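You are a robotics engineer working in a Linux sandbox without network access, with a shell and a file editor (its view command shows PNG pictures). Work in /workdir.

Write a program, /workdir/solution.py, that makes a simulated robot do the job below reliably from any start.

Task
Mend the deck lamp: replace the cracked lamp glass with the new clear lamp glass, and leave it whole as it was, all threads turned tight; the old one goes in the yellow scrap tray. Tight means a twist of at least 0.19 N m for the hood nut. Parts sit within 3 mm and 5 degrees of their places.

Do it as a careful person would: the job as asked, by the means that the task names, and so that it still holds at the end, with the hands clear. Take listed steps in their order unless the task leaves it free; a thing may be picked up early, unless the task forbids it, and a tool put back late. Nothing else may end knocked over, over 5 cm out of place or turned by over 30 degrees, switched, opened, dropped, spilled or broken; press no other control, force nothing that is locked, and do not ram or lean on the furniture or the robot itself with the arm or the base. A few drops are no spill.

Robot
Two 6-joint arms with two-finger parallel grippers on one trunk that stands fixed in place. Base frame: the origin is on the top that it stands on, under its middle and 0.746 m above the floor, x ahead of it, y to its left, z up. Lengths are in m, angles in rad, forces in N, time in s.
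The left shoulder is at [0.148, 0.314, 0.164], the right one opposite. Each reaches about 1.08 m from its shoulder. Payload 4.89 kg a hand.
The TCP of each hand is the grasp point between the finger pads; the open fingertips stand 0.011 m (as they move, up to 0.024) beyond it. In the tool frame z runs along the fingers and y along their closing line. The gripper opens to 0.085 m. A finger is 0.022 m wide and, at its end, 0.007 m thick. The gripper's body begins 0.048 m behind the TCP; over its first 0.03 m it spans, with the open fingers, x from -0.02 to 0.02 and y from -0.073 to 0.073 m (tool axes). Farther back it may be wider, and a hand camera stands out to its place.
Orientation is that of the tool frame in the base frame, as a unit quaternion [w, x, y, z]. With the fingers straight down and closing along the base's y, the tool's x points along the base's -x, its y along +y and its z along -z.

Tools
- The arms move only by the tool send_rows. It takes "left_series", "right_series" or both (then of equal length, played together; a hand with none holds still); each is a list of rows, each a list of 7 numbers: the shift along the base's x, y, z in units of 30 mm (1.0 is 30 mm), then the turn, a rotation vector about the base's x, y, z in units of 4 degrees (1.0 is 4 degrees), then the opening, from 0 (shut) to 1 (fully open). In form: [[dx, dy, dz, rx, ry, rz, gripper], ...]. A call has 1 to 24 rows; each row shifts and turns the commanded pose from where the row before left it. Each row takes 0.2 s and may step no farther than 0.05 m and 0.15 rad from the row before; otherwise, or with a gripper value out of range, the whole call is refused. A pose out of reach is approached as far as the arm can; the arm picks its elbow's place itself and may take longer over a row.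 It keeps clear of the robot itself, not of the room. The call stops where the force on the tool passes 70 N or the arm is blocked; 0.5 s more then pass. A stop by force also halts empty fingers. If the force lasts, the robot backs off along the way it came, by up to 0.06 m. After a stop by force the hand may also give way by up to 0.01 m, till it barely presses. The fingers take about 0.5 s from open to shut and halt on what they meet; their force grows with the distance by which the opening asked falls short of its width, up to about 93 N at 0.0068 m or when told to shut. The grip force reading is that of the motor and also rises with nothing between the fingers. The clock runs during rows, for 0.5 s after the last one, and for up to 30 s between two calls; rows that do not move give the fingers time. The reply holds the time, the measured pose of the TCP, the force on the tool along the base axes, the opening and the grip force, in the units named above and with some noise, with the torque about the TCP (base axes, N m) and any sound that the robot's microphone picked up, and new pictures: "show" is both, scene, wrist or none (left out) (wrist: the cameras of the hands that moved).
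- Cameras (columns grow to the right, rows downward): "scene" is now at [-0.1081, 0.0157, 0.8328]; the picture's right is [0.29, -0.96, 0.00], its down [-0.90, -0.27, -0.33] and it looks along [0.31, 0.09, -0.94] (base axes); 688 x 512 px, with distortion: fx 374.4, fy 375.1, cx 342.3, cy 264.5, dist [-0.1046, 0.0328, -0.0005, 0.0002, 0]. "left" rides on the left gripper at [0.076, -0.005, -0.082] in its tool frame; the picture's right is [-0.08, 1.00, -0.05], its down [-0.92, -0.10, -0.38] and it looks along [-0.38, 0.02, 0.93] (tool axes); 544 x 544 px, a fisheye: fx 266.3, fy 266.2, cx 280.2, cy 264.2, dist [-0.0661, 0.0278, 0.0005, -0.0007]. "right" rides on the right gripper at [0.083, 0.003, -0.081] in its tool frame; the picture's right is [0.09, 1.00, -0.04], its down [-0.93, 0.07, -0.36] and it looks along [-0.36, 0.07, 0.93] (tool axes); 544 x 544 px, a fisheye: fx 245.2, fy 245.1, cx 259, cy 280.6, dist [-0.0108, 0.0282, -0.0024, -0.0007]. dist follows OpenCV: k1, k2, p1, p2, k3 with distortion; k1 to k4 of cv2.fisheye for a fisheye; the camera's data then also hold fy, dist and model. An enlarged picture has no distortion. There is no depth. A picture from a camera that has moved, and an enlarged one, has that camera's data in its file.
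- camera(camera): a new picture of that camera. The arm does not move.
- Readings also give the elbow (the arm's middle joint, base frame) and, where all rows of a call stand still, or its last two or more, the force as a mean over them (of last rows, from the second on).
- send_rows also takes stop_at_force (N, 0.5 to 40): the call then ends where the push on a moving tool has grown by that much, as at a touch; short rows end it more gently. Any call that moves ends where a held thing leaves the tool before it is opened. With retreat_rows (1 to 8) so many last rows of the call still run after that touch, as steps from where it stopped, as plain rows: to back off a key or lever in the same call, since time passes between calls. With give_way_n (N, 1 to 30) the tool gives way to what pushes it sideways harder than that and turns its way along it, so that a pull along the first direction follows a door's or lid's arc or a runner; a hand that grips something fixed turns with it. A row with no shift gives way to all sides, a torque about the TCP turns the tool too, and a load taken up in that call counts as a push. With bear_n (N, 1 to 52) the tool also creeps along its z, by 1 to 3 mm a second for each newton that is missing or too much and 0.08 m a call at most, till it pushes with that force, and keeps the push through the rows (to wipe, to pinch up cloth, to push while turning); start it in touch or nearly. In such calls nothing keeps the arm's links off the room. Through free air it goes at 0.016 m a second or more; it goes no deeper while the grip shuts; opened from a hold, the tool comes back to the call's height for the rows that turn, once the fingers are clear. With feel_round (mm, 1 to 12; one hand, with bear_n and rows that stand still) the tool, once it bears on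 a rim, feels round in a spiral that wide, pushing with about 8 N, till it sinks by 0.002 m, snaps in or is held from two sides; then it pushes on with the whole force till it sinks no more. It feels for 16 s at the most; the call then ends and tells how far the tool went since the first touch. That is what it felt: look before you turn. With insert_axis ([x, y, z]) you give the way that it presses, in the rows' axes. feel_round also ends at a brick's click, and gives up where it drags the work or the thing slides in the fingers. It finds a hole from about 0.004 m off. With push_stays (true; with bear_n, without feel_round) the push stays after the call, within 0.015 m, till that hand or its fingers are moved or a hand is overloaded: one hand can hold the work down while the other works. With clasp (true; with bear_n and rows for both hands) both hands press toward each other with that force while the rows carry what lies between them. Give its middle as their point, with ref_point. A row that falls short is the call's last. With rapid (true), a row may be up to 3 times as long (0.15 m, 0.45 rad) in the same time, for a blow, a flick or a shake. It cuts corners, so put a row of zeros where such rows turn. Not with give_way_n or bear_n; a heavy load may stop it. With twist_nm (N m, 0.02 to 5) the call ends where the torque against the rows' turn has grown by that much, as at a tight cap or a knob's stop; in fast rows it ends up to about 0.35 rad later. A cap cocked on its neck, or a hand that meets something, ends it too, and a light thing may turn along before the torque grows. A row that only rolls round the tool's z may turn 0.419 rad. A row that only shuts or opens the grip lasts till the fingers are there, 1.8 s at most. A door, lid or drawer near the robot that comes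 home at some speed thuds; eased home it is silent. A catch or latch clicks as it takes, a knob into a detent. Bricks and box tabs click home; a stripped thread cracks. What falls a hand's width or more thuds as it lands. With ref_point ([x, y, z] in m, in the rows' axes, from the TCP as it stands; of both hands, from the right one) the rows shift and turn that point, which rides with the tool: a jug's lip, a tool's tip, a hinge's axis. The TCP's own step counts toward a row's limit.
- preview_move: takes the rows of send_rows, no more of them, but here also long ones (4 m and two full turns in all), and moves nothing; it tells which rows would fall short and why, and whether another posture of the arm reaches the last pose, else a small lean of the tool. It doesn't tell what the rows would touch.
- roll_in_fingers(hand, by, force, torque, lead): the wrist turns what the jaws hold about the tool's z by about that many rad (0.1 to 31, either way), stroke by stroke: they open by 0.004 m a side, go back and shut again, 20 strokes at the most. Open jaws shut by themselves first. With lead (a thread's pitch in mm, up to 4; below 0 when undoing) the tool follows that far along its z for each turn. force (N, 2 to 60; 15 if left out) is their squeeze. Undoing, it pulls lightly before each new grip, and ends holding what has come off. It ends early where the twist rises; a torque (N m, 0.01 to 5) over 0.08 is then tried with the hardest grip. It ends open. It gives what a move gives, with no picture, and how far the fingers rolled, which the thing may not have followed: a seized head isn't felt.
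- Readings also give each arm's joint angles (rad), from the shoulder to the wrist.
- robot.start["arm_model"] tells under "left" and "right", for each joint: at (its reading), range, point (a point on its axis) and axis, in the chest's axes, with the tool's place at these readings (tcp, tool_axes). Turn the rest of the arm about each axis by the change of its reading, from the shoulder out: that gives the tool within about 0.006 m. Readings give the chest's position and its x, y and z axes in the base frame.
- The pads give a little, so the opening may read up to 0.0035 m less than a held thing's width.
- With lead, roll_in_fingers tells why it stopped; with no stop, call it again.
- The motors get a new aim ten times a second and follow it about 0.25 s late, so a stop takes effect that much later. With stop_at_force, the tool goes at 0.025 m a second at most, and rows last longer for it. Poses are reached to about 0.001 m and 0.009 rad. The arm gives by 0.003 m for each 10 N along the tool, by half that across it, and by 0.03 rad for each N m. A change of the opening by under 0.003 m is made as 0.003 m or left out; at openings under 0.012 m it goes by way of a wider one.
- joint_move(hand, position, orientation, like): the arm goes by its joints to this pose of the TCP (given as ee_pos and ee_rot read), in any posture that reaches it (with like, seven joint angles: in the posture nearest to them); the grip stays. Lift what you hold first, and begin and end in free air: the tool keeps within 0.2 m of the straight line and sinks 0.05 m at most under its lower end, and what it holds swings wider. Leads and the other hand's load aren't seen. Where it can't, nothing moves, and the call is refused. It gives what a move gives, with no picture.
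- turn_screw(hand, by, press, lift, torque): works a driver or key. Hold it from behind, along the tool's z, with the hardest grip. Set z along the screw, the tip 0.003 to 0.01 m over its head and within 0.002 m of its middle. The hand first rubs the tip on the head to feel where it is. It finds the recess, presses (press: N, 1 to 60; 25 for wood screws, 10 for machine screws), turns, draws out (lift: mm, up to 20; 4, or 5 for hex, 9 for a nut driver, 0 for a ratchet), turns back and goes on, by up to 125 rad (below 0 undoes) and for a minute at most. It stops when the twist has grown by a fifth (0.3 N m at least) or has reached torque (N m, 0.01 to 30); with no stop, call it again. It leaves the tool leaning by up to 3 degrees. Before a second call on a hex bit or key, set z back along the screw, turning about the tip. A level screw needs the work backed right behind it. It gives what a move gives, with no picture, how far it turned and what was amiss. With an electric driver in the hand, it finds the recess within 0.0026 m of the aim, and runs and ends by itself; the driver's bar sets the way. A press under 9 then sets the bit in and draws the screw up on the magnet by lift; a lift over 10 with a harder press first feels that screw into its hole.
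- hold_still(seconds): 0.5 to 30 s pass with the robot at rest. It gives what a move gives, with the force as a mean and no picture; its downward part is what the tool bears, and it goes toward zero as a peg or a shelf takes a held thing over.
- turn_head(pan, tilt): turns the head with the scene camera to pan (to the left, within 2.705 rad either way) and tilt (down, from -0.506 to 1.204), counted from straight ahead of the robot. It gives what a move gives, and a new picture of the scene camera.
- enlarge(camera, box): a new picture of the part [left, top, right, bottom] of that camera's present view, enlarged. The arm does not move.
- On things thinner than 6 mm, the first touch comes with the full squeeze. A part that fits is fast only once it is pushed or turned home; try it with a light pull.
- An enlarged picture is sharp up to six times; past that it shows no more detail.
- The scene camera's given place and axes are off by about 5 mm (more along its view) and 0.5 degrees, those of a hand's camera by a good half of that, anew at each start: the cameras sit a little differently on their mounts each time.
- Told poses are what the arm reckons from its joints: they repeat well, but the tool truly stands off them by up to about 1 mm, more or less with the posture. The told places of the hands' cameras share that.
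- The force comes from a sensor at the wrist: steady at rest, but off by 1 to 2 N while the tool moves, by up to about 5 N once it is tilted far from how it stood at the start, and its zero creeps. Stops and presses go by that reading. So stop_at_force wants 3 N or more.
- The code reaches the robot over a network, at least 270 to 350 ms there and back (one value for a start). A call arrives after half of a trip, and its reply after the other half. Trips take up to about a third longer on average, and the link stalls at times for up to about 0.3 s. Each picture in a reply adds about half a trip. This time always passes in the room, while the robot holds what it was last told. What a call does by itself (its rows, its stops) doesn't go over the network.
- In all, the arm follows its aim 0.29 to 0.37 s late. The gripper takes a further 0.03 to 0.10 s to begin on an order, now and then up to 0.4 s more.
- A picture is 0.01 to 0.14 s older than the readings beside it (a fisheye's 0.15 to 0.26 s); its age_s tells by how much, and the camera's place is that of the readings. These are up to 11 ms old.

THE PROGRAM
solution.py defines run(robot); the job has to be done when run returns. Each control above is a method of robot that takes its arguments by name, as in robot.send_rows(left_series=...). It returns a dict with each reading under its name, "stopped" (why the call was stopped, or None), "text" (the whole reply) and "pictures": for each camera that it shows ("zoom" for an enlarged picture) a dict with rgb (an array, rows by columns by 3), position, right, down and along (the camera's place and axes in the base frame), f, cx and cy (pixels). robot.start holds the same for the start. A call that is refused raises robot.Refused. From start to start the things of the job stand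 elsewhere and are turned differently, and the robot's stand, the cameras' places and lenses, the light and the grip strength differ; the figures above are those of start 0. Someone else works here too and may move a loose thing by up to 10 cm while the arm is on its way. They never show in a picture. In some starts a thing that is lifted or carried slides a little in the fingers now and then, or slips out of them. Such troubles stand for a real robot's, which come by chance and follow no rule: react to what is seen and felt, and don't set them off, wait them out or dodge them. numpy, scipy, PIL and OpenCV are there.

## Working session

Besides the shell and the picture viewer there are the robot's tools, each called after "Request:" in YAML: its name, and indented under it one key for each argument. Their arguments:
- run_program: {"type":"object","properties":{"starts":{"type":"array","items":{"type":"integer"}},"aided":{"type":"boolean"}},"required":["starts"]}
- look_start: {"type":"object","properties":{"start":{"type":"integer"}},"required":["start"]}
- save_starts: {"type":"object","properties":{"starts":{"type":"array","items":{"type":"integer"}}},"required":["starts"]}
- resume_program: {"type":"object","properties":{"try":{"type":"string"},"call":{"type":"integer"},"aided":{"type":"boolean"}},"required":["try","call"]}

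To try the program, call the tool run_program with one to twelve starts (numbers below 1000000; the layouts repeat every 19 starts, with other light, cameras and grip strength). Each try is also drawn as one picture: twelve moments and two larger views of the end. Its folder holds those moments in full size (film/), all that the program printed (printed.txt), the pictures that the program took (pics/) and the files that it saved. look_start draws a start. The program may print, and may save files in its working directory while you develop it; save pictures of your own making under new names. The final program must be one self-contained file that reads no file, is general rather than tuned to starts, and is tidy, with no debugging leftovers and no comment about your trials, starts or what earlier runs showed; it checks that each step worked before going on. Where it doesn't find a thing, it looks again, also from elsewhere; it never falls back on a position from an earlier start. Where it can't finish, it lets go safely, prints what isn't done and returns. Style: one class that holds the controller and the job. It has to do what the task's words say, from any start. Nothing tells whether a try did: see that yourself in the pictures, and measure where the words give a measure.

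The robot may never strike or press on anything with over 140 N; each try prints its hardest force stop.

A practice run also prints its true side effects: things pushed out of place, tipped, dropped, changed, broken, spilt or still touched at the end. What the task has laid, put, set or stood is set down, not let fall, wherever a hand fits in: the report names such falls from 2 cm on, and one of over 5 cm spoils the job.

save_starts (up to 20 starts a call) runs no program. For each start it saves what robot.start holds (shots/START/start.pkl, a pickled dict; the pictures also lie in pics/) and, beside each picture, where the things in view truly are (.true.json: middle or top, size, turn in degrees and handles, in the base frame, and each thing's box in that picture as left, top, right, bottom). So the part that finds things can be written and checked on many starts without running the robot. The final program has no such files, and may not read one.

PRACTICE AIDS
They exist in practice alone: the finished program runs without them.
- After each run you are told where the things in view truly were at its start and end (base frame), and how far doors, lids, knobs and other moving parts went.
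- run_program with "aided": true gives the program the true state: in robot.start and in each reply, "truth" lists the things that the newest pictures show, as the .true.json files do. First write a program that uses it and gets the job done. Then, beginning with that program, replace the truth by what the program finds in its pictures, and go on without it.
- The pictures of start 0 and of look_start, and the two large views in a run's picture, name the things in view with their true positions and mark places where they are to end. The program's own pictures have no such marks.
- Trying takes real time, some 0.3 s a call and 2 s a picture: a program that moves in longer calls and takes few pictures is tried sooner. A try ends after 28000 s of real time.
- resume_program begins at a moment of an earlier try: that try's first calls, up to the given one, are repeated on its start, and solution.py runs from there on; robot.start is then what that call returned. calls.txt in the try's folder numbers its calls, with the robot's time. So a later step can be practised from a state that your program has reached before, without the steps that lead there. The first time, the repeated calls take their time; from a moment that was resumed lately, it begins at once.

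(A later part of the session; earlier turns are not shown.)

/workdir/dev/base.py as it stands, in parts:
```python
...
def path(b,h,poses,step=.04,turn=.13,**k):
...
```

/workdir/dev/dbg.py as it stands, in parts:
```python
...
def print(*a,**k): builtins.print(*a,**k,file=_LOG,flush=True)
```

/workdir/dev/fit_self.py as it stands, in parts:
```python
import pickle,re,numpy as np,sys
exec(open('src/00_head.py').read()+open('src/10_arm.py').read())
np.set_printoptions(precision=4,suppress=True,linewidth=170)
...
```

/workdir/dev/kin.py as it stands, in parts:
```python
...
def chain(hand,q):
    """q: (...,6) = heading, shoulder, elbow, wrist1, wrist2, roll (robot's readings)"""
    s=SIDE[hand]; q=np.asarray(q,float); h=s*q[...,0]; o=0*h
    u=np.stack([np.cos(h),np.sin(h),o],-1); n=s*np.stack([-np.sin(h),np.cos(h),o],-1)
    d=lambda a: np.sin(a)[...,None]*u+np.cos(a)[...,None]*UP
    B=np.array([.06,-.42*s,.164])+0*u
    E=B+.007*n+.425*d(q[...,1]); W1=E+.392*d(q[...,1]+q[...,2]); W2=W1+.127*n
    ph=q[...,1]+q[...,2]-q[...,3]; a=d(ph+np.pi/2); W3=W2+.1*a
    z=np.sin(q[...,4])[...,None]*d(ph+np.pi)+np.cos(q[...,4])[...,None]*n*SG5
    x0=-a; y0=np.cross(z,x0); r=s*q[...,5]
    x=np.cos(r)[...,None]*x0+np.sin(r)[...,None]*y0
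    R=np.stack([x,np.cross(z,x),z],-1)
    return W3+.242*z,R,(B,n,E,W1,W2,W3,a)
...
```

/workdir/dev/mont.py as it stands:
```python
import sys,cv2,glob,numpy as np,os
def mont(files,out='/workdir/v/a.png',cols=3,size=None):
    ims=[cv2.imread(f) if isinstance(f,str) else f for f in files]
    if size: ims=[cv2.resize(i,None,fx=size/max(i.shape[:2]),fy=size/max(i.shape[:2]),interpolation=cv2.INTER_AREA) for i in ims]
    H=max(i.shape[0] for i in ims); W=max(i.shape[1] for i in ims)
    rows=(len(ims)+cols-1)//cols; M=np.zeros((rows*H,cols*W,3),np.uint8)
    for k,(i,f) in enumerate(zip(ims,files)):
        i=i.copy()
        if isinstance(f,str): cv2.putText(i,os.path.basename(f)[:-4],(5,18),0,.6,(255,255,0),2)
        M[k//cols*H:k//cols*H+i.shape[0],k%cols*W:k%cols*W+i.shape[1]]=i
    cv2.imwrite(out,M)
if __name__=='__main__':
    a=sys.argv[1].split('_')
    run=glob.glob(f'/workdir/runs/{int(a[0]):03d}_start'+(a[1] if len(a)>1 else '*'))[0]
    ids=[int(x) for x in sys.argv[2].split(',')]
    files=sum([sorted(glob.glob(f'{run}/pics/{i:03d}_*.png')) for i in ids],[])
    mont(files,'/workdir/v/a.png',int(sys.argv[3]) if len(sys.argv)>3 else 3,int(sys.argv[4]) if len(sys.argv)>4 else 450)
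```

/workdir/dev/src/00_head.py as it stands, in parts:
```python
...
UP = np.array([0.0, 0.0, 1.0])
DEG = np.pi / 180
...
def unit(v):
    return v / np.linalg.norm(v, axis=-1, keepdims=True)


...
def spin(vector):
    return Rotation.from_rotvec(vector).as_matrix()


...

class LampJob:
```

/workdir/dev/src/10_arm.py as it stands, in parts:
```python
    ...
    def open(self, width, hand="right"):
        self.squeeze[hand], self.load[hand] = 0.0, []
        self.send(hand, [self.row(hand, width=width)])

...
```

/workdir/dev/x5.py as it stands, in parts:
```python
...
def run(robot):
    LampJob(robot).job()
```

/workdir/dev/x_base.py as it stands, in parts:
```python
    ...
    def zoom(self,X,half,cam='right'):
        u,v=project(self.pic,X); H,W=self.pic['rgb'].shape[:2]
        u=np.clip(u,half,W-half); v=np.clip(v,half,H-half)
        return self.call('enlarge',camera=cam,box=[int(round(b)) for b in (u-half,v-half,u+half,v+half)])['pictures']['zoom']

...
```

View /workdir/v/b.png

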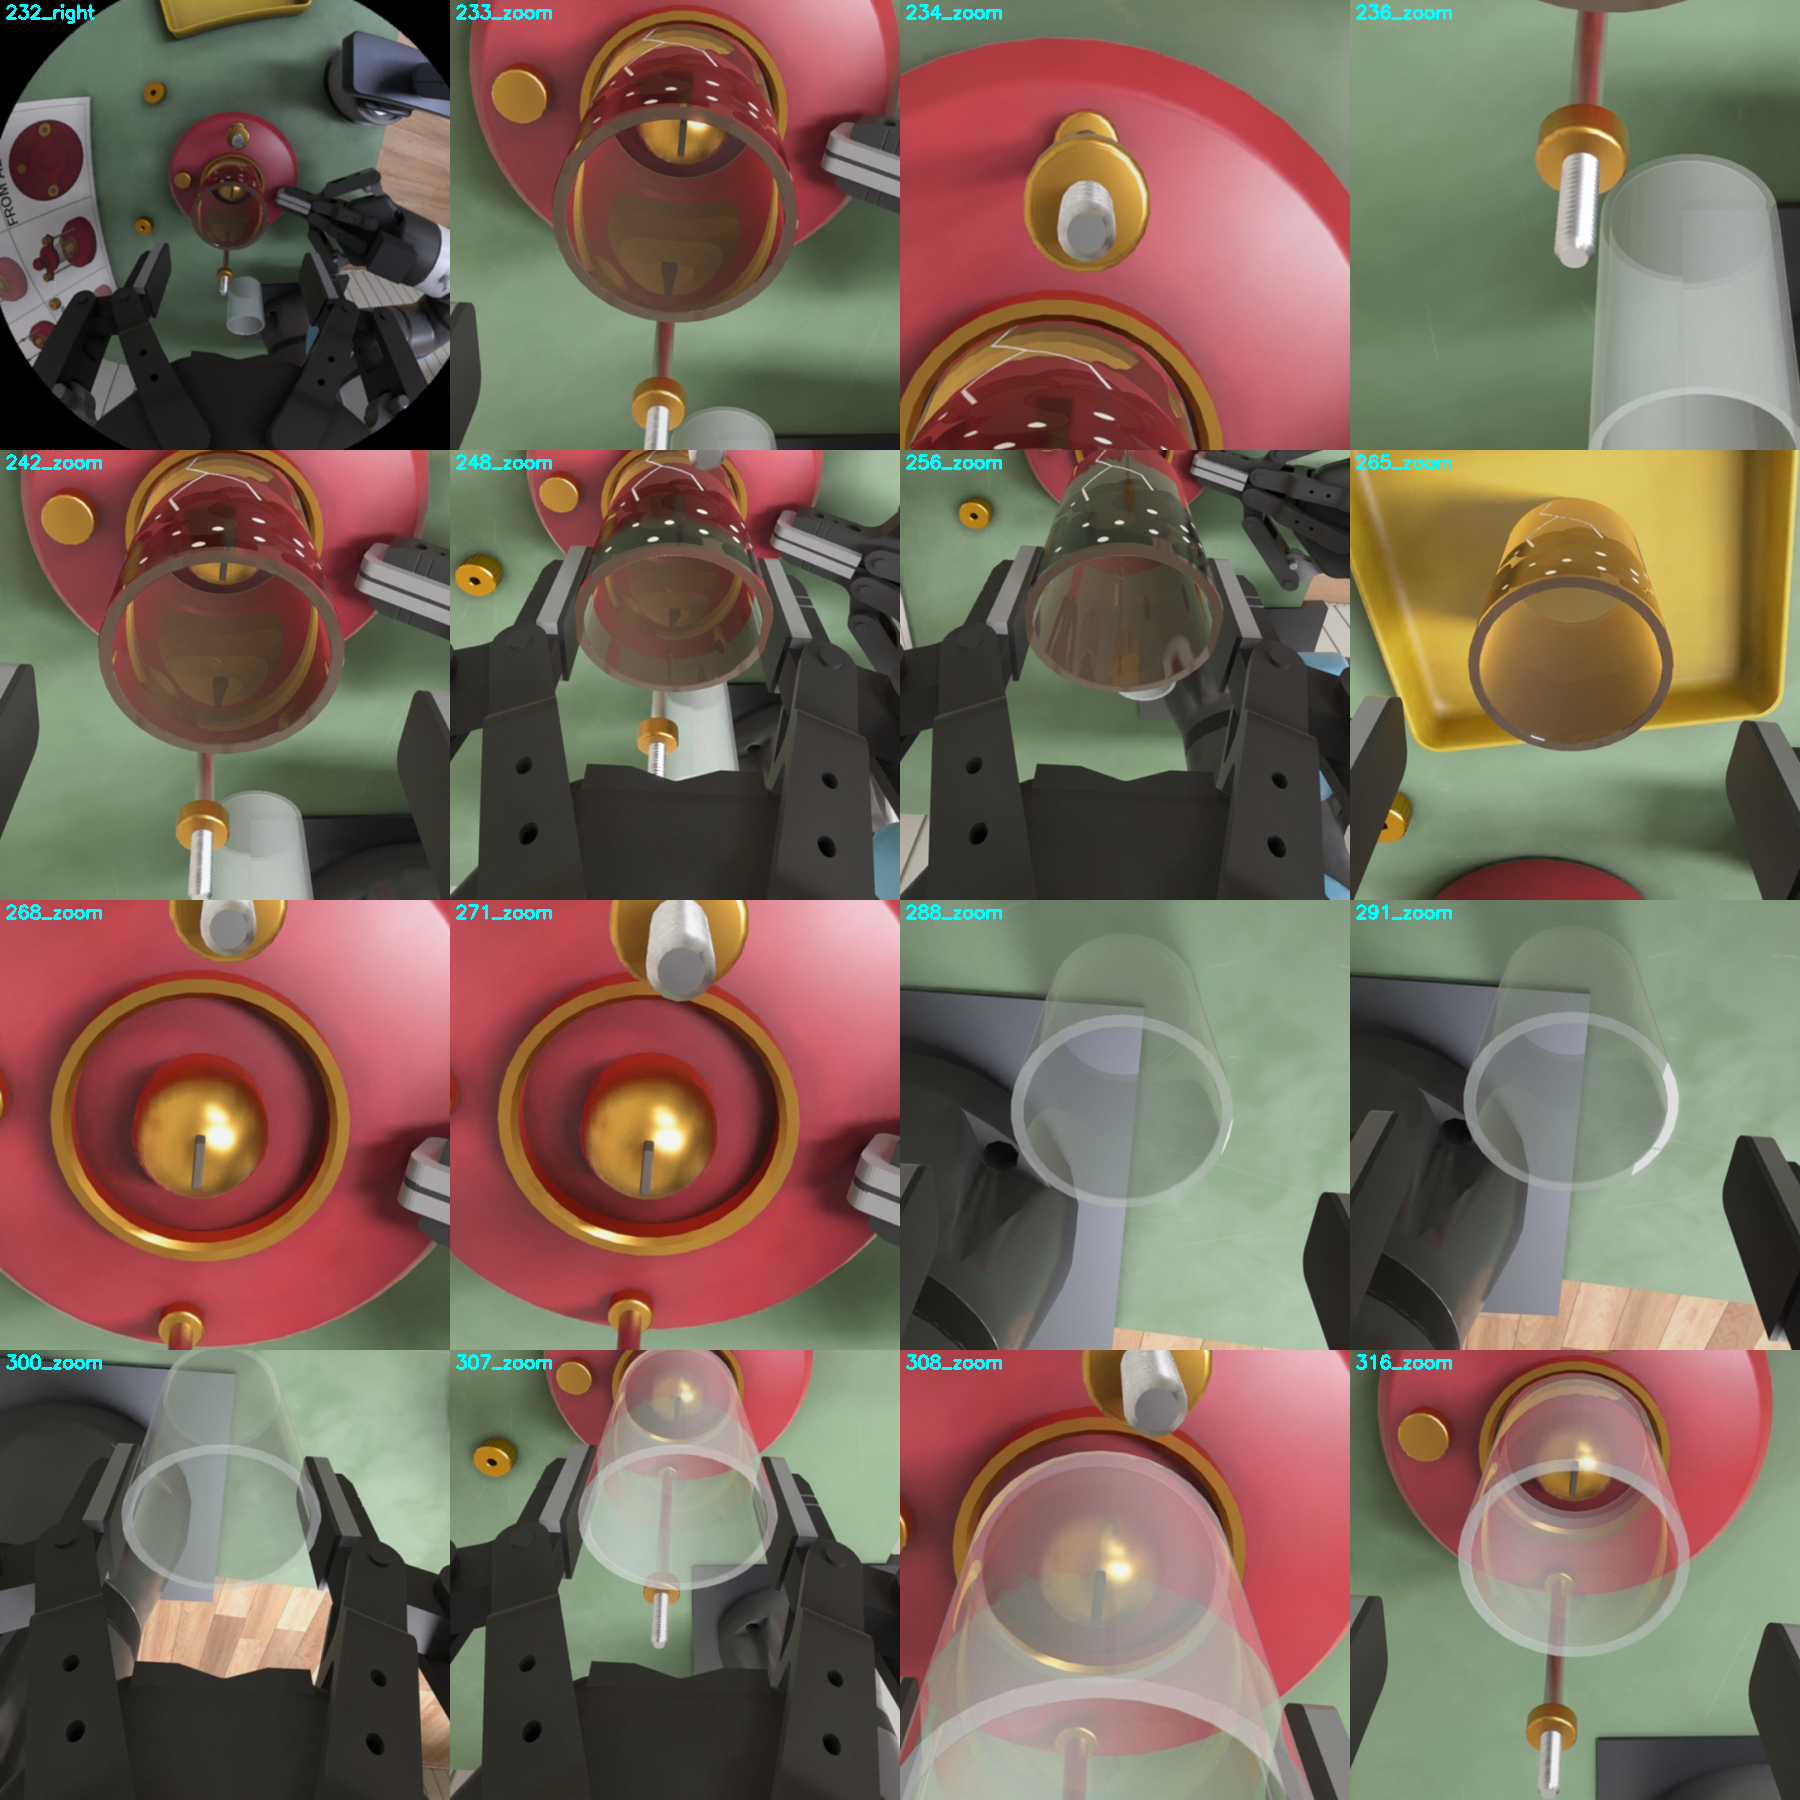

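View /workdir/v/a.png

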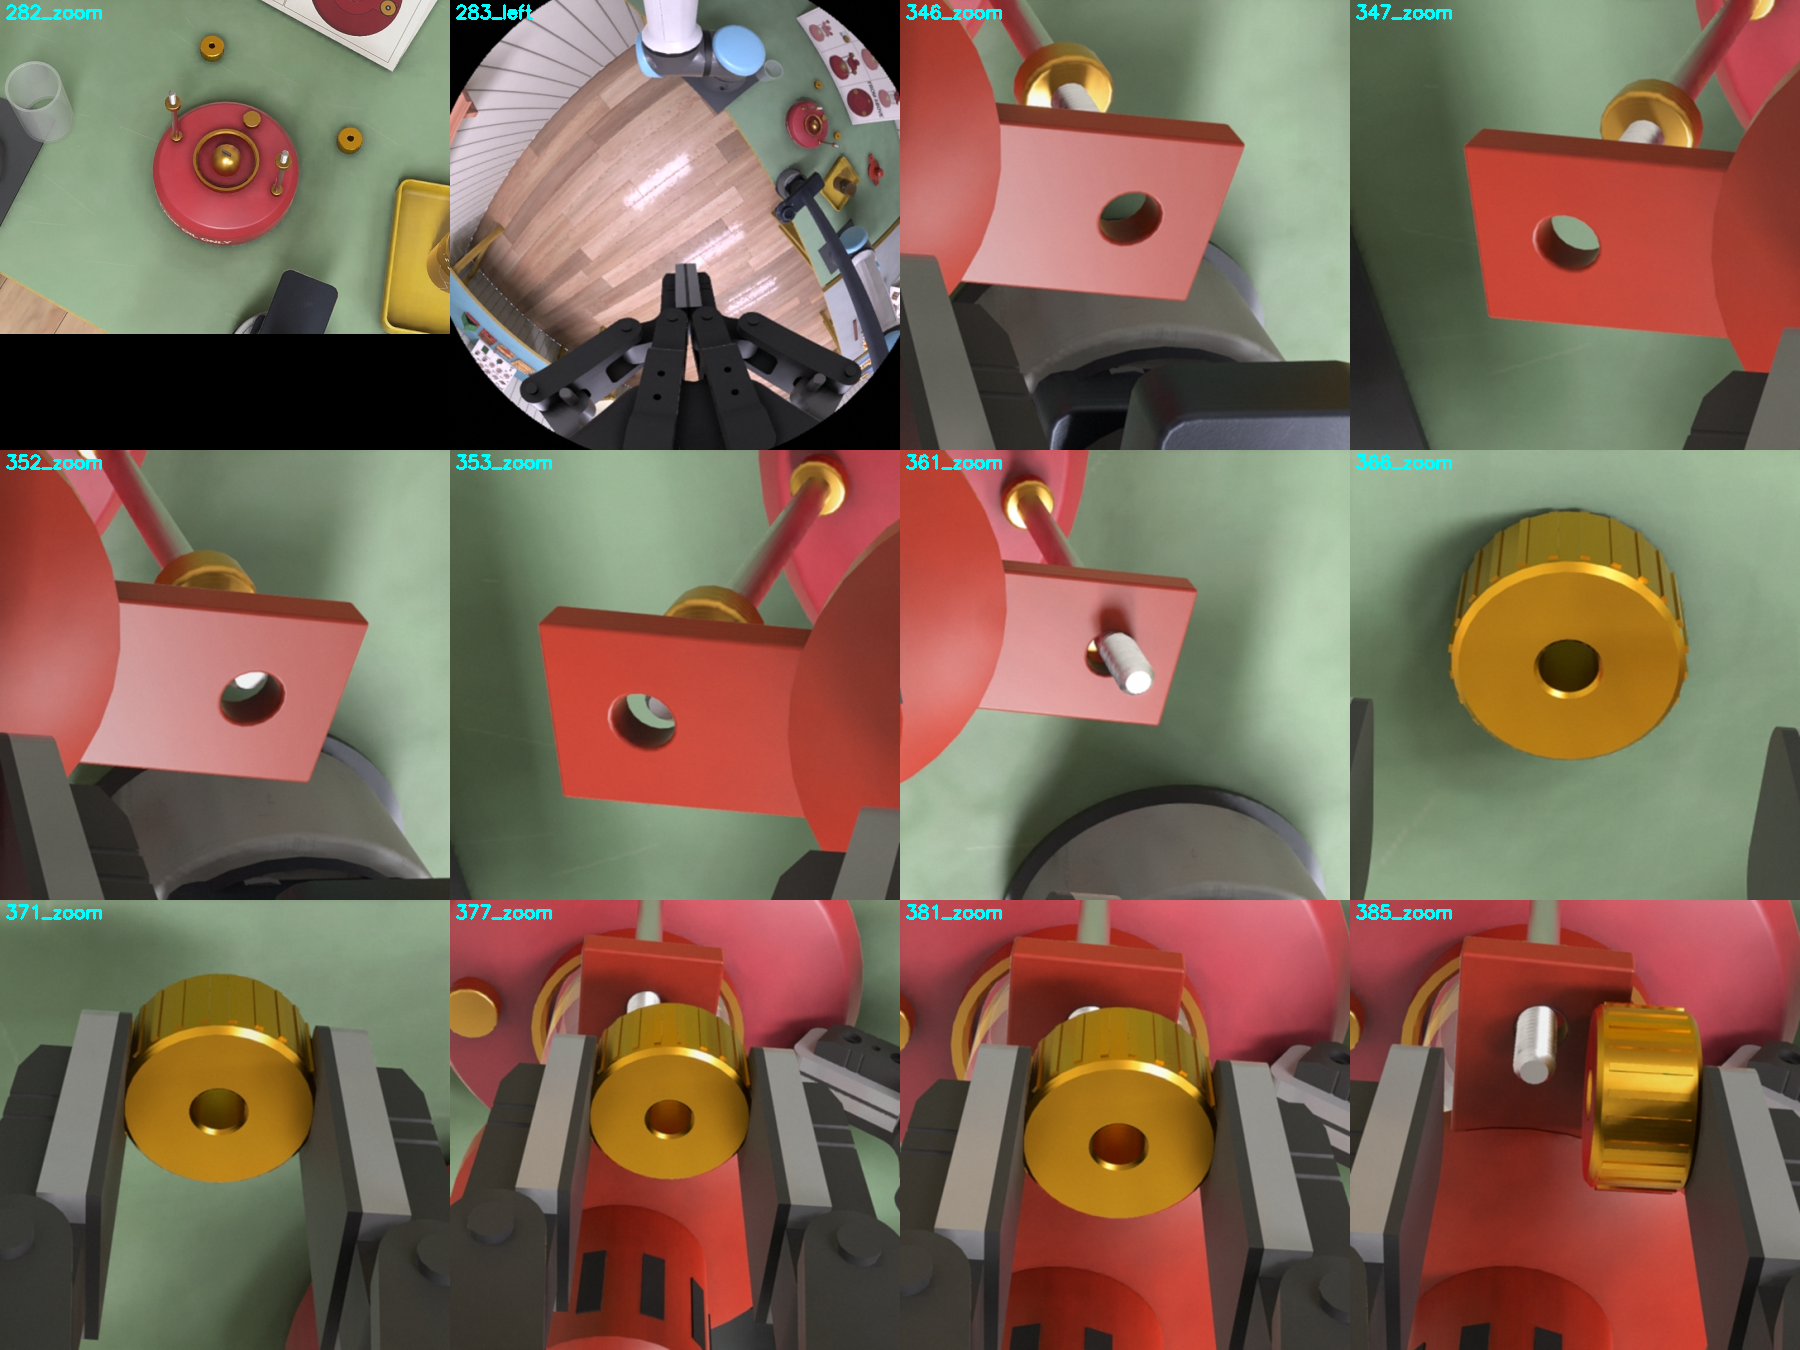

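```bash
cd /workdir/dev && cat ../runs/019_start1/pics/366_zoom.json; echo; cat ../runs/019_start1/pics/365_right.json; echo; python3 - <<'E'
import json,glob,numpy as np
rows=[]
for f in sorted(glob.glob('/workdir/shots/*/pics/000_scene.true.json')):
    T={}
    for t in json.load(open(f))['things']: T.setdefault(t['name'],[]).append(t)
    if 'lamp hood' not in T or len(T.get('hood nut',[]))<2 or 'cracked lamp glass' not in T or 'clear lamp glass' not in T: continue
    h=T['lamp hood'][0]; s=h['size'][0]/.151; z=T['clear lamp glass'][0]['foot_top_z'][0]; n=T['hood nut']; g=T['cracked lamp glass'][0]
    rows.append([s,np.linalg.norm(np.subtract(n[0]['centre'],n[1]['centre']))/s/2,*((np.array(n[0]['foot_top_z'])-z)/s),*((np.array(n[1]['foot_top_z'])-z)/s),*((np.array(h['foot_top_z'])-z)/s),*((np.array(g['foot_top_z'])-z)/s),n[0]['size'][0]/s,h['size'][1]/s,g['size'][0]/s,g['size'][2]/s])
R=np.array(rows); np.set_printoptions(precision=2,suppress=True,linewidth=170); print(len(R)); print(R.mean(0)*1000); print(R.std(0)*1000); print(R[:,0].min(),R[:,0].max())
E
python3 -c "
import cv2
print(cv2.imread('/workdir/runs/019_start1/pics/366_zoom.png').shape,cv2.imread('/workdir/runs/019_start1/pics/282_zoom.png').shape)"
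```

```text
{"position": [0.2571, -0.0648, 0.1367], "right": [-0.9996, 0.0248, -0.0062], "down": [0.0186, 0.8711, 0.4908], "along": [0.0177, 0.4905, -0.8713], "f": 1556.6, "cx": 261.0, "cy": 188.4, "age_s": 0.174}
{"position": [0.2571, -0.0648, 0.1367], "right": [-0.9996, 0.0248, -0.0061], "down": [0.0187, 0.8712, 0.4906], "along": [0.0175, 0.4903, -0.8714], "f": 265.0, "cx": 286.2, "cy": 268.4, "fy": 265.0, "dist": [-0.0336, 0.0422, -0.0003, -0.0011], "model": "fisheye", "age_s": 0.165}
24
[936.81  62.52 142.91 157.93 142.91 157.93 128.85 193.43  49.72 136.01  28.15  84.06  60.36  86.15]
[49.19  0.3   0.31  0.31  0.31  0.31  0.48  0.58  0.48  0.34  0.28  0.34  0.34  0.33]
0.8609271523178809 1.0
(544, 544, 3) (510, 688, 3)
```

```bash
cd /workdir/dev && cat > src/01_shapes.py <<'E'
def circle(r, z, count=40, y=0.0):
    """Outline points of a level circle, in mm: x, y, z, radius, angle, share of the near side, upright, facing."""
    return [(0, y, z, r, a, 0, 0, 1) for a in np.linspace(0, 2 * np.pi, count, endpoint=False)]


def front(r, z, count=16, y=0.0, far=0):
    """The half of a level circle that is turned to the camera, or away from it."""
    return [(0, y, z, r, np.pi * far, share, 0, 1) for share in np.linspace(-.9, .9, count)]


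def flanks(r, low, high, count=6, y=0.0):
    """The two sides of an upright cylinder, as the camera sees them."""
    return [(0, y, z, r, 0, side, 1, 1) for z in np.linspace(low, high, count) for side in (-1, 1)]


def edge(a, b, z, count=8):
    normal = np.arctan2(b[1] - a[1], b[0] - a[0]) + np.pi / 2
    return [(x, y, z, 0, normal, 0, 0, 0) for x, y in np.linspace(a, b, count)]


def project(picture, points):
    c = (points - picture["position"]) @ np.array([picture["right"], picture["down"], picture["along"]]).T
    off = np.hypot(c[..., 0], c[..., 1]) + 1e-9
    k = picture.get("dist") or [0] * 5
    if picture.get("model") == "fisheye":
        t = np.arctan2(off, c[..., 2])
    else:
        t, k = np.minimum(off / np.maximum(c[..., 2], 1e-3), 20), [k[0], k[1], k[4], 0]
    gain = t * np.polyval([*k[::-1], 1], t * t) / off
    return np.stack([picture["f"] * c[..., 0] * gain + picture["cx"],
                     picture.get("fy", picture["f"]) * c[..., 1] * gain + picture["cy"]], -1)


def sample(image, pixels):
    return cv2.remap(image, pixels.astype(np.float32), None, cv2.INTER_LINEAR)


def edges(picture):
    """Thin edges, each as the cosine and sine of twice its direction."""
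    if "edges" not in picture:
        smooth = cv2.GaussianBlur(picture["rgb"].astype(np.float32), (0, 0), .7 if "model" in picture else 1.4)
        dx, dy = cv2.Scharr(smooth, -1, 1, 0), cv2.Scharr(smooth, -1, 0, 1)
        tensor = ((dx + 1j * dy) ** 2).sum(-1)
        slope = np.sqrt(tensor)
        noise = max(np.median(np.abs(slope)), 12.0)
        thin = cv2.Canny(slope.real.astype(np.int16), slope.imag.astype(np.int16), 2 * noise, 3.5 * noise, L2gradient=True)
        field = (thin > 0) * tensor / (np.abs(tensor) + (3 * noise) ** 2)
        picture["edges"] = np.dstack([field.real, field.imag]).astype(np.float32)
    return picture["edges"]


def outline(shape, poses, eye):
    """Points and tangents of a shape at poses (x, y, z, yaw, tilt about x, tilt about y, size)."""
    x, y, z, r, angle, share, upright, facing = np.array(shape).T
    axes = spin(poses[:, 4:7] * [1, 1, 0]) @ spin(poses[:, 3:4] * UP)
    size = poses[:, 6:] / 1000
    seen = np.einsum("ni,nij->nj", eye - poses[:, :3], axes) / size
    dx, dy = seen[:, :1] - x, seen[:, 1:2] - y
    angle = angle + facing * np.arctan2(dy, dx) + share * np.arccos(np.minimum(r / np.hypot(dx, dy), .7))
    cos, sin = np.cos(angle), np.sin(angle)
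    points = np.stack([x + r * cos, y + r * sin, z + 0 * cos], -1) * size[..., None]
    tangents = np.stack([-sin * (1 - upright), cos * (1 - upright), upright + 0 * cos], -1)
    return poses[:, None, :3] + points @ axes.transpose(0, 2, 1), tangents @ axes.transpose(0, 2, 1)


def support(picture, shape, poses, blur):
    """For each pose, the share of the shape's outline that lies on edges of the picture."""
    points, tangents = outline(shape, poses, picture["position"])
    pixels = project(picture, points)
    u, v = np.moveaxis(unit(project(picture, points + 2e-4 * tangents) - pixels + 1e-9), -1, 0)
    field = sample(cv2.GaussianBlur(edges(picture), (0, 0), blur) * (2.4 * blur), pixels)
    return np.clip(field[..., 0] * (v * v - u * u) - 2 * field[..., 1] * u * v, -.3, 1.1).mean(1)


def match(pictures, shape, guess, span, random):
    """The pose within a span of the guess at which the shape fits the pictures best, and how well it fits."""
    guess, span = np.asarray(guess, float), np.asarray(span, float)
    probes = outline(shape, guess + np.vstack([np.zeros(7), np.eye(7) * 1e-3]), pictures[0]["position"])[0]
    pixels = project(pictures[0], probes)
    per_pixel = 1e-3 / (np.linalg.norm(pixels[1:] - pixels[0], axis=-1).mean(1) + 1e-6)
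    blur = 1.5
    while np.prod(np.maximum(1.4 * span / per_pixel / blur, 1)) > 3000:
        blur *= 1.1
    poses = np.vstack([guess, guess + random.uniform(-1, 1, (3000, 7)) * span])
    spread = blur
    while True:
        score = np.mean([support(picture, shape, poses, max(spread, 1.3)) for picture in pictures], 0)
        order = np.argsort(-score)
        if spread < .3:
            return poses[order[:5]].mean(0), score[order[0]]
        poses = poses[order[:40 if spread > 1.3 else 12]]
        steps = random.normal(size=(10 * len(poses), 7)) * np.minimum(spread * per_pixel * .8, span / 2)
        poses = np.clip(np.vstack([poses, np.repeat(poses, 10, 0) + steps]), guess - span, guess + span)
        spread *= .75


E
cat > vt.py <<'E'
import numpy as np, cv2, json, glob, time
from mont import mont
src=open('src/00_head.py').read().split('class LampJob')[0]+open('src/01_shapes.py').read()
import os
if os.path.exists('src/02_parts.py'): src+=open('src/02_parts.py').read()
exec(src)
np.set_printoptions(precision=4, suppress=True, linewidth=170)
RNG=np.random.default_rng(0)
def pic(run,i):
    a=run.split('_'); f=glob.glob(f'/workdir/runs/{int(a[0]):03d}_start{a[1]}/pics/{i:03d}_*.png')[0]
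    return load(f)
def load(f):
    p=json.load(open(f.replace('.png','.json'))); p['rgb']=cv2.imread(f)[...,::-1].copy(); p['file']=f; return p
def draw(p,shape,pose,text='',e=False):
    im=p['rgb'][...,::-1].copy()
    if e: im=(im*(1-np.linalg.norm(edges(p),axis=-1))[...,None]).astype(np.uint8)
    for u,v in project(p,outline(shape,np.array([pose],float),p['position'])[0][0]): cv2.circle(im,(int(u*16),int(v*16)),22,(255,255,0),-1,cv2.LINE_AA,4)
    cv2.putText(im,text,(5,20),0,.7,(255,0,255),2)
    return im
def ortho(p,c,half,n=700,rings=()):
    g=np.linspace(-half,half,n); X,Y=np.meshgrid(g,-g); P=np.stack([X+c[0],Y+c[1],X*0+c[2]],-1)
    im=sample(p['rgb'],project(p,P))[...,::-1].copy()
    return im
E
cat > m1.py <<'E'
from vt import *
s=.947
NUT=circle(12.9,0,40)+front(13.6,-.8,20)+front(13.6,-14.4,16)+circle(3.8,0,16)
ims=[]
for i,g in ((366,[.259,.014,.0126]),(27,[.158,.067,.148]),(112,[.177,.182,.148]),(371,[.259,.014,.042])):
    p=pic('19_1',i); t=time.time()
    q,sc=match([p],NUT,[*g,0,0,0,s],[.008,.008,.006,0,0,0,0],RNG); print(q,sc,time.time()-t)
    ims.append(draw(p,NUT,q,e=True))
mont(ims,cols=2,size=800)
E
python3 m1.py
```

```text
[0.2594 0.0109 0.0165 0.     0.     0.     0.947 ] 0.6753573367542822 0.20049190521240234
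[0.1588 0.0642 0.1517 0.     0.     0.     0.947 ] 0.7106666155242408 0.14163708686828613
[0.1771 0.1793 0.1518 0.     0.     0.     0.947 ] 0.6765225284397186 0.13646793365478516
[0.2595 0.0109 0.0456 0.     0.     0.     0.947 ] 0.7008993421378895 0.13258075714111328
```

View /workdir/v/a.png

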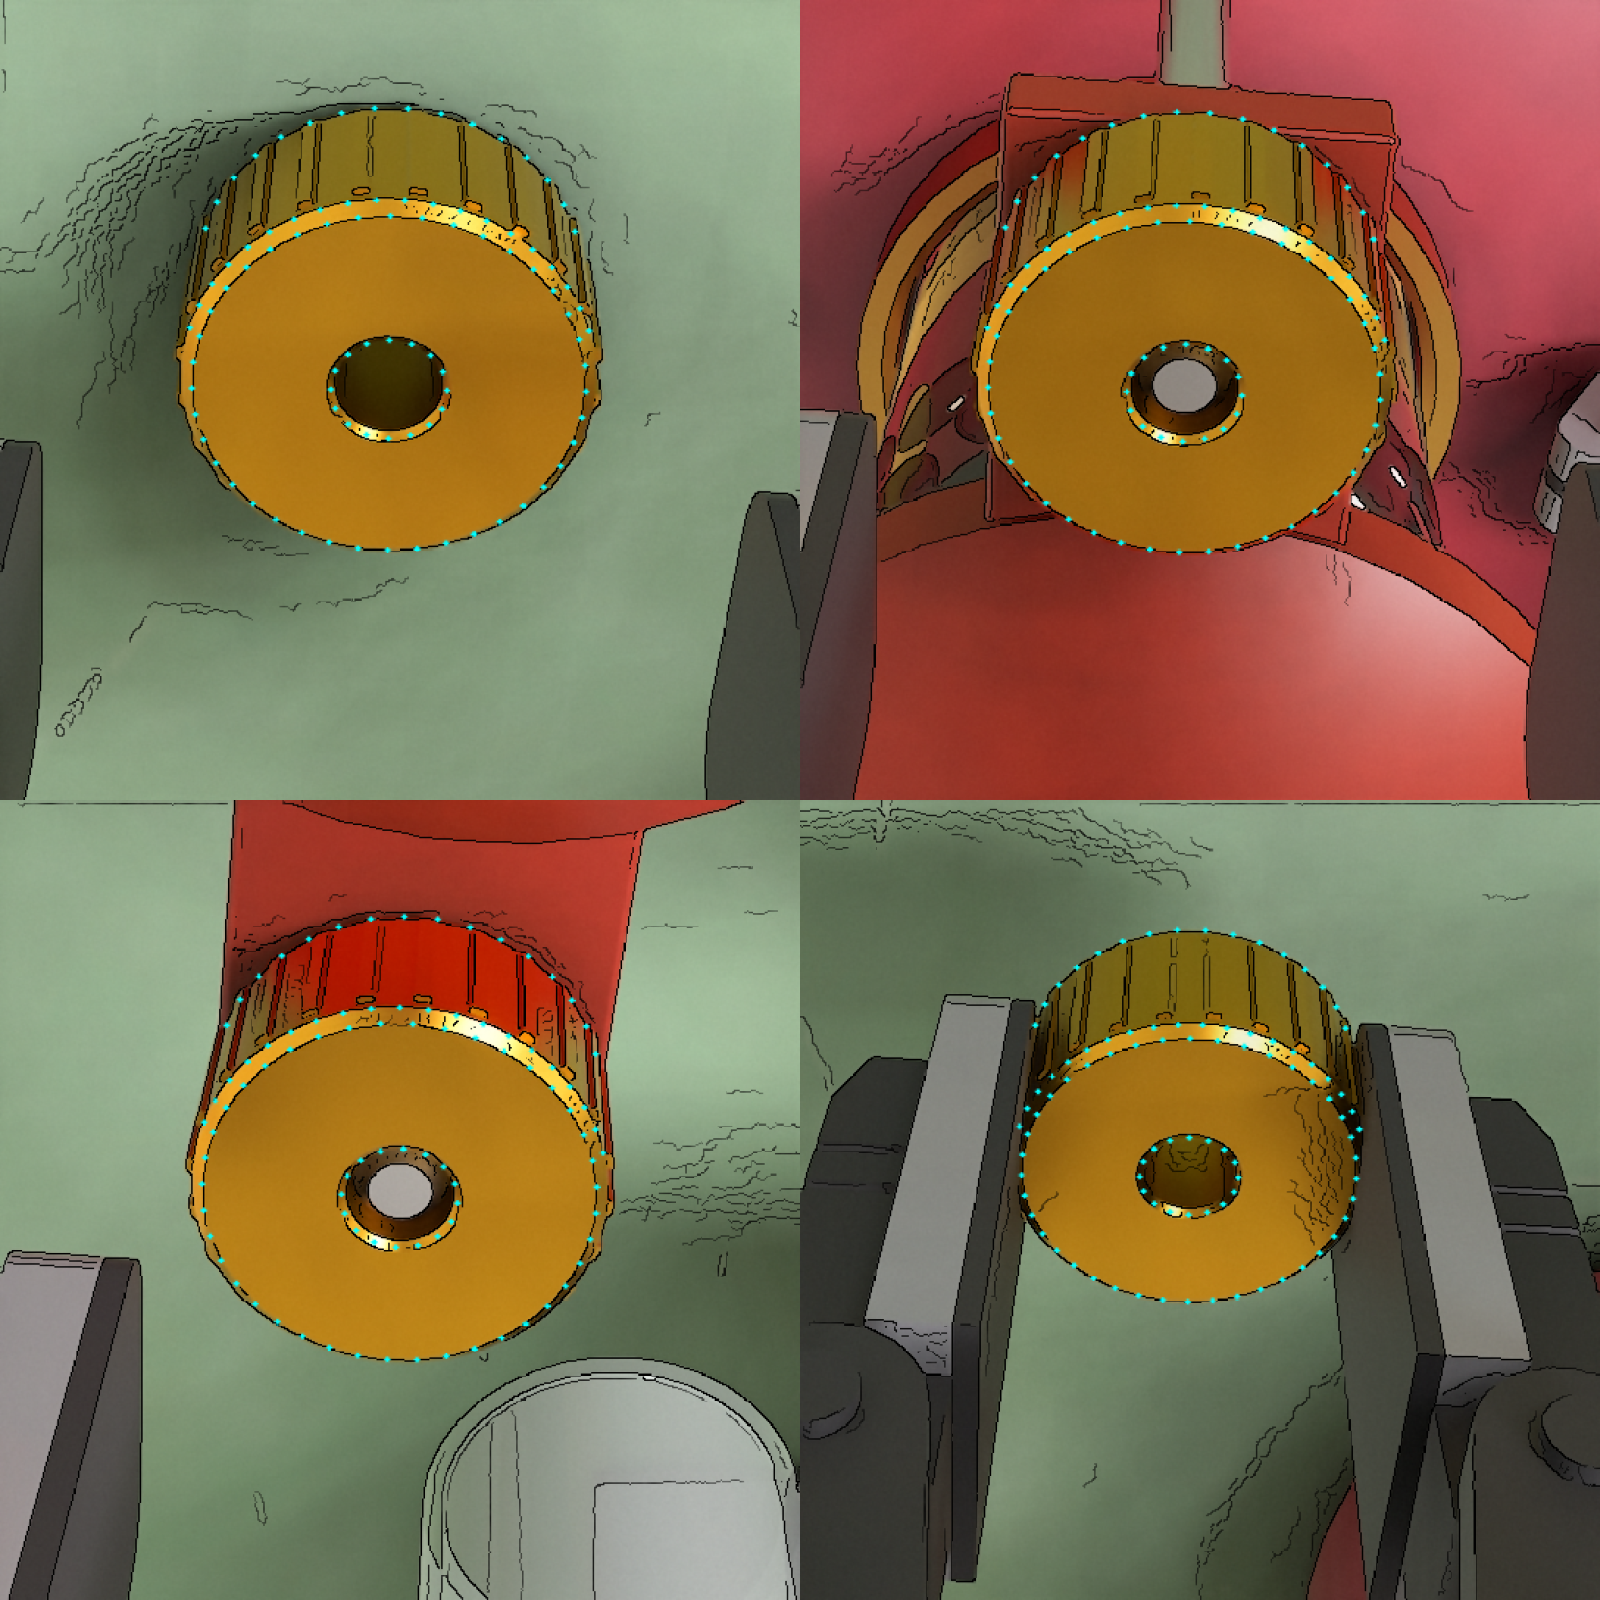

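```bash
cd /workdir/dev && cat > m2.py <<'E'
from vt import *
import sys
from scipy.optimize import minimize
S={'1':.947,'17':1.0,'10':.886}; TZ={'1':-.0016,'17':-.007,'10':-.001}
Z={k:sorted(glob.glob(f'/workdir/runs/019_start{k}/pics/*zoom.png')) for k in S}
IDX={int(f.split('/')[-1][:3]):i for i,f in enumerate(Z['1'])}
def get(k,i):
    return load(Z[k][IDX[i]]) if IDX[i]<len(Z[k]) else None
def centre(p,z):
    H,W=p['rgb'].shape[:2]; d=np.array([(W/2-p['cx'])/p['f'],(H/2-p['cy'])/p['f'],1])@np.array([p['right'],p['down'],p['along']]); o=np.array(p['position']); return o+d*(z-o[2])/d[2]
def scan(items,make,x0,span,n=600):
    """items: (pic,pose); random search of shape params"""
    x0=np.array(x0,float); span=np.array(span,float)
    for p,q in items: p['F']={b:cv2.GaussianBlur(edges(p),(0,0),b)*2.4*b for b in (2.5,1.3)}
    def f(x,b):
        t=0
        for p,q in items:
            P,T=outline(make(*x),q[None],p['position']); px=project(p,P); u,v=np.moveaxis(unit(project(p,P+2e-4*T)-px),-1,0); F=sample(p['F'][b],px)
            t+=np.clip(F[...,0]*(v*v-u*u)-2*F[...,1]*u*v,-.3,1.1).mean()
        return t/len(items)
    X=x0+RNG.uniform(-1,1,(n//3,len(x0)))*span; x=max(X,key=lambda x:f(x,2.5))
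    for k in (.15,.05,.02):
        X=np.vstack([x,x+RNG.normal(size=(30,len(x0)))*span*k]); x=max(X,key=lambda x:f(x,1.3))
    return x.round(2),round(f(x,1.3),2)
if __name__=='__main__':
  NUT=circle(13.2,0,40)+front(14,-.8,20)
  for k,s in S.items():
    items=[]
    for i,z in ((27,.158),(112,.158),(108,.015),(184,.015),(40,.158),(124,.158)):
        p=get(k,i); g=centre(p,TZ[k]+z*s)
        q,sc=match([p],NUT,[*g,0,0,0,s],[.008,.008,.006,0,0,0,0],RNG); print(k,i,(q[:3]-g)*1000,round(sc,2)); items.append((p,q))
    print('hole',scan(items,lambda r:circle(r,0,24),[4],[.6]))
    print('hole in',scan(items,lambda c:front(4.1-c,-c,16,far=1),[.7],[.3]))
    print('chamfer',scan(items,lambda r,z:front(r,z,24),[14,-.8],[.3,.4]))
    print('bottom',scan(items[:4],lambda r,z:front(r,z,24),[14,-14.2],[.5,1]))
    print('tip',scan([items[j] for j in (0,1)],lambda r,z:circle(r,z,24),[2.1,-1.5],[.5,1.5]))
E
python3 m2.py
```

```text
1 27 [ 0.9858 -1.0462  0.7695] 0.91
1 112 [-0.0011 -0.6807  0.871 ] 0.83
1 108 [-0.3716 -3.0775  1.1792] 0.82
1 184 [ 0.9446 -0.9131  0.3295] 0.86
1 40 [ 2.3724 -0.8709  1.4737] 0.74
1 124 [ 1.0966 -0.5244  1.3536] 0.81
hole (array([4.15]), np.float64(0.72))
hole in (array([0.51]), np.float64(0.88))
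chamfer (array([14.06, -0.83]), np.float64(0.86))
bottom (array([ 14.06, -14.3 ]), np.float64(0.81))
tip (array([ 2.16, -1.  ]), np.float64(0.99))
17 27 [ 0.1816  1.0447 -6.    ] 0.83
17 112 [ 1.4779  0.7039 -6.    ] 0.73
17 108 [ 1.418   1.2489 -5.1547] 0.81
17 184 [ 1.9422  3.6929 -5.0566] 0.83
17 40 [ 0.082   1.9316 -5.7324] 0.77
17 124 [ 0.5371  1.5255 -6.    ] 0.82
hole (array([4.14]), np.float64(0.71))
hole in (array([0.54]), np.float64(0.87))
chamfer (array([13.99, -0.96]), np.float64(0.89))
bottom (array([ 13.91, -14.66]), np.float64(0.72))
tip (array([ 2.16, -1.13]), np.float64(0.98))
10 27 [-0.0158  1.7657 -1.4434] 0.88
10 112 [-0.5723  0.8847 -1.1011] 0.87
10 108 [-0.4952 -2.0749  0.9323] 0.85
10 184 [-0.4483 -0.4321  0.2944] 0.91
10 40 [-0.3163  0.1794 -0.0395] 0.77
10 124 [-0.4053  0.2029 -0.3187] 0.82
hole (array([4.14]), np.float64(0.72))
hole in (array([0.52]), np.float64(0.92))
chamfer (array([14.07, -0.83]), np.float64(0.87))
bottom (array([ 13.92, -14.69]), np.float64(0.77))
tip (array([ 2.18, -1.  ]), np.float64(0.97))
```

```bash
cd /workdir/dev && cat > m3.py <<'E'
from m2 import *
def arms(w=13,e=75.5,h=4.2): return sum([circle(h,0,12,y=62.5*k)+edge((-w*.9,e*k),(w*.9,e*k),0)+edge((w,45*k),(w,74*k),0)+edge((-w,45*k),(-w,74*k),0) for k in (-1,1)],[])
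ims=[]
for k,yaw in (('1',-7),('17',0)):
    s=S[k]; items=[]
    p=get(k,229); g=centre(p,TZ[k]+.05); g[2]=TZ[k]+.014
    q,sc=match([p],arms(),[*g,yaw*DEG,0,0,s],[.01,.01,.012,.1,0,0,0],RNG); print(k,(q[:3]-g)*1000,q[3]/DEG,round(sc,2)); items.append((p,q))
    print('arms',scan(items,arms,[13,75.5,4.2],[1.5,.5,.6]))
    print('disc',scan(items,lambda r,z:front(r,z,30),[42,0],[.3,12]))
    print('top',scan(items,lambda r,z:circle(r,z,30),[14,50.4],[3,.5]))
    print('shoulder',scan(items,lambda r,z:circle(r,z,30),[20,46],[2,4]))
    print('flank',scan(items,lambda r:flanks(r,25,42),[20],[2]))
    ims.append(draw(p,arms(),q,e=True))
for i in (196,236,268,316): 
    p=get('1',i); ims.append(draw(p,circle(1,0),[0,0,0,0,0,0,1],e=True))
mont(ims,cols=3,size=600)
E
python3 m3.py
```

```text
1 [0.9495 1.3797 0.1423] -7.042025402880185 0.63
arms (array([13.81, 75.42,  4.32]), np.float64(0.84))
disc (array([42.04, -0.86]), np.float64(0.96))
top (array([11.87, 50.57]), np.float64(0.93))
shoulder (array([19.5 , 42.69]), np.float64(0.72))
flank (array([19.99]), np.float64(0.65))
17 [-0.5578  1.5219 -6.376 ] -4.054264163341573 0.65
arms (array([13.75, 75.37,  4.37]), np.float64(0.85))
disc (array([42.28,  1.26]), np.float64(0.99))
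top (array([11.79, 50.91]), np.float64(0.98))
shoulder (array([19.39, 43.25]), np.float64(0.74))
flank (array([19.03]), np.float64(0.8))
```

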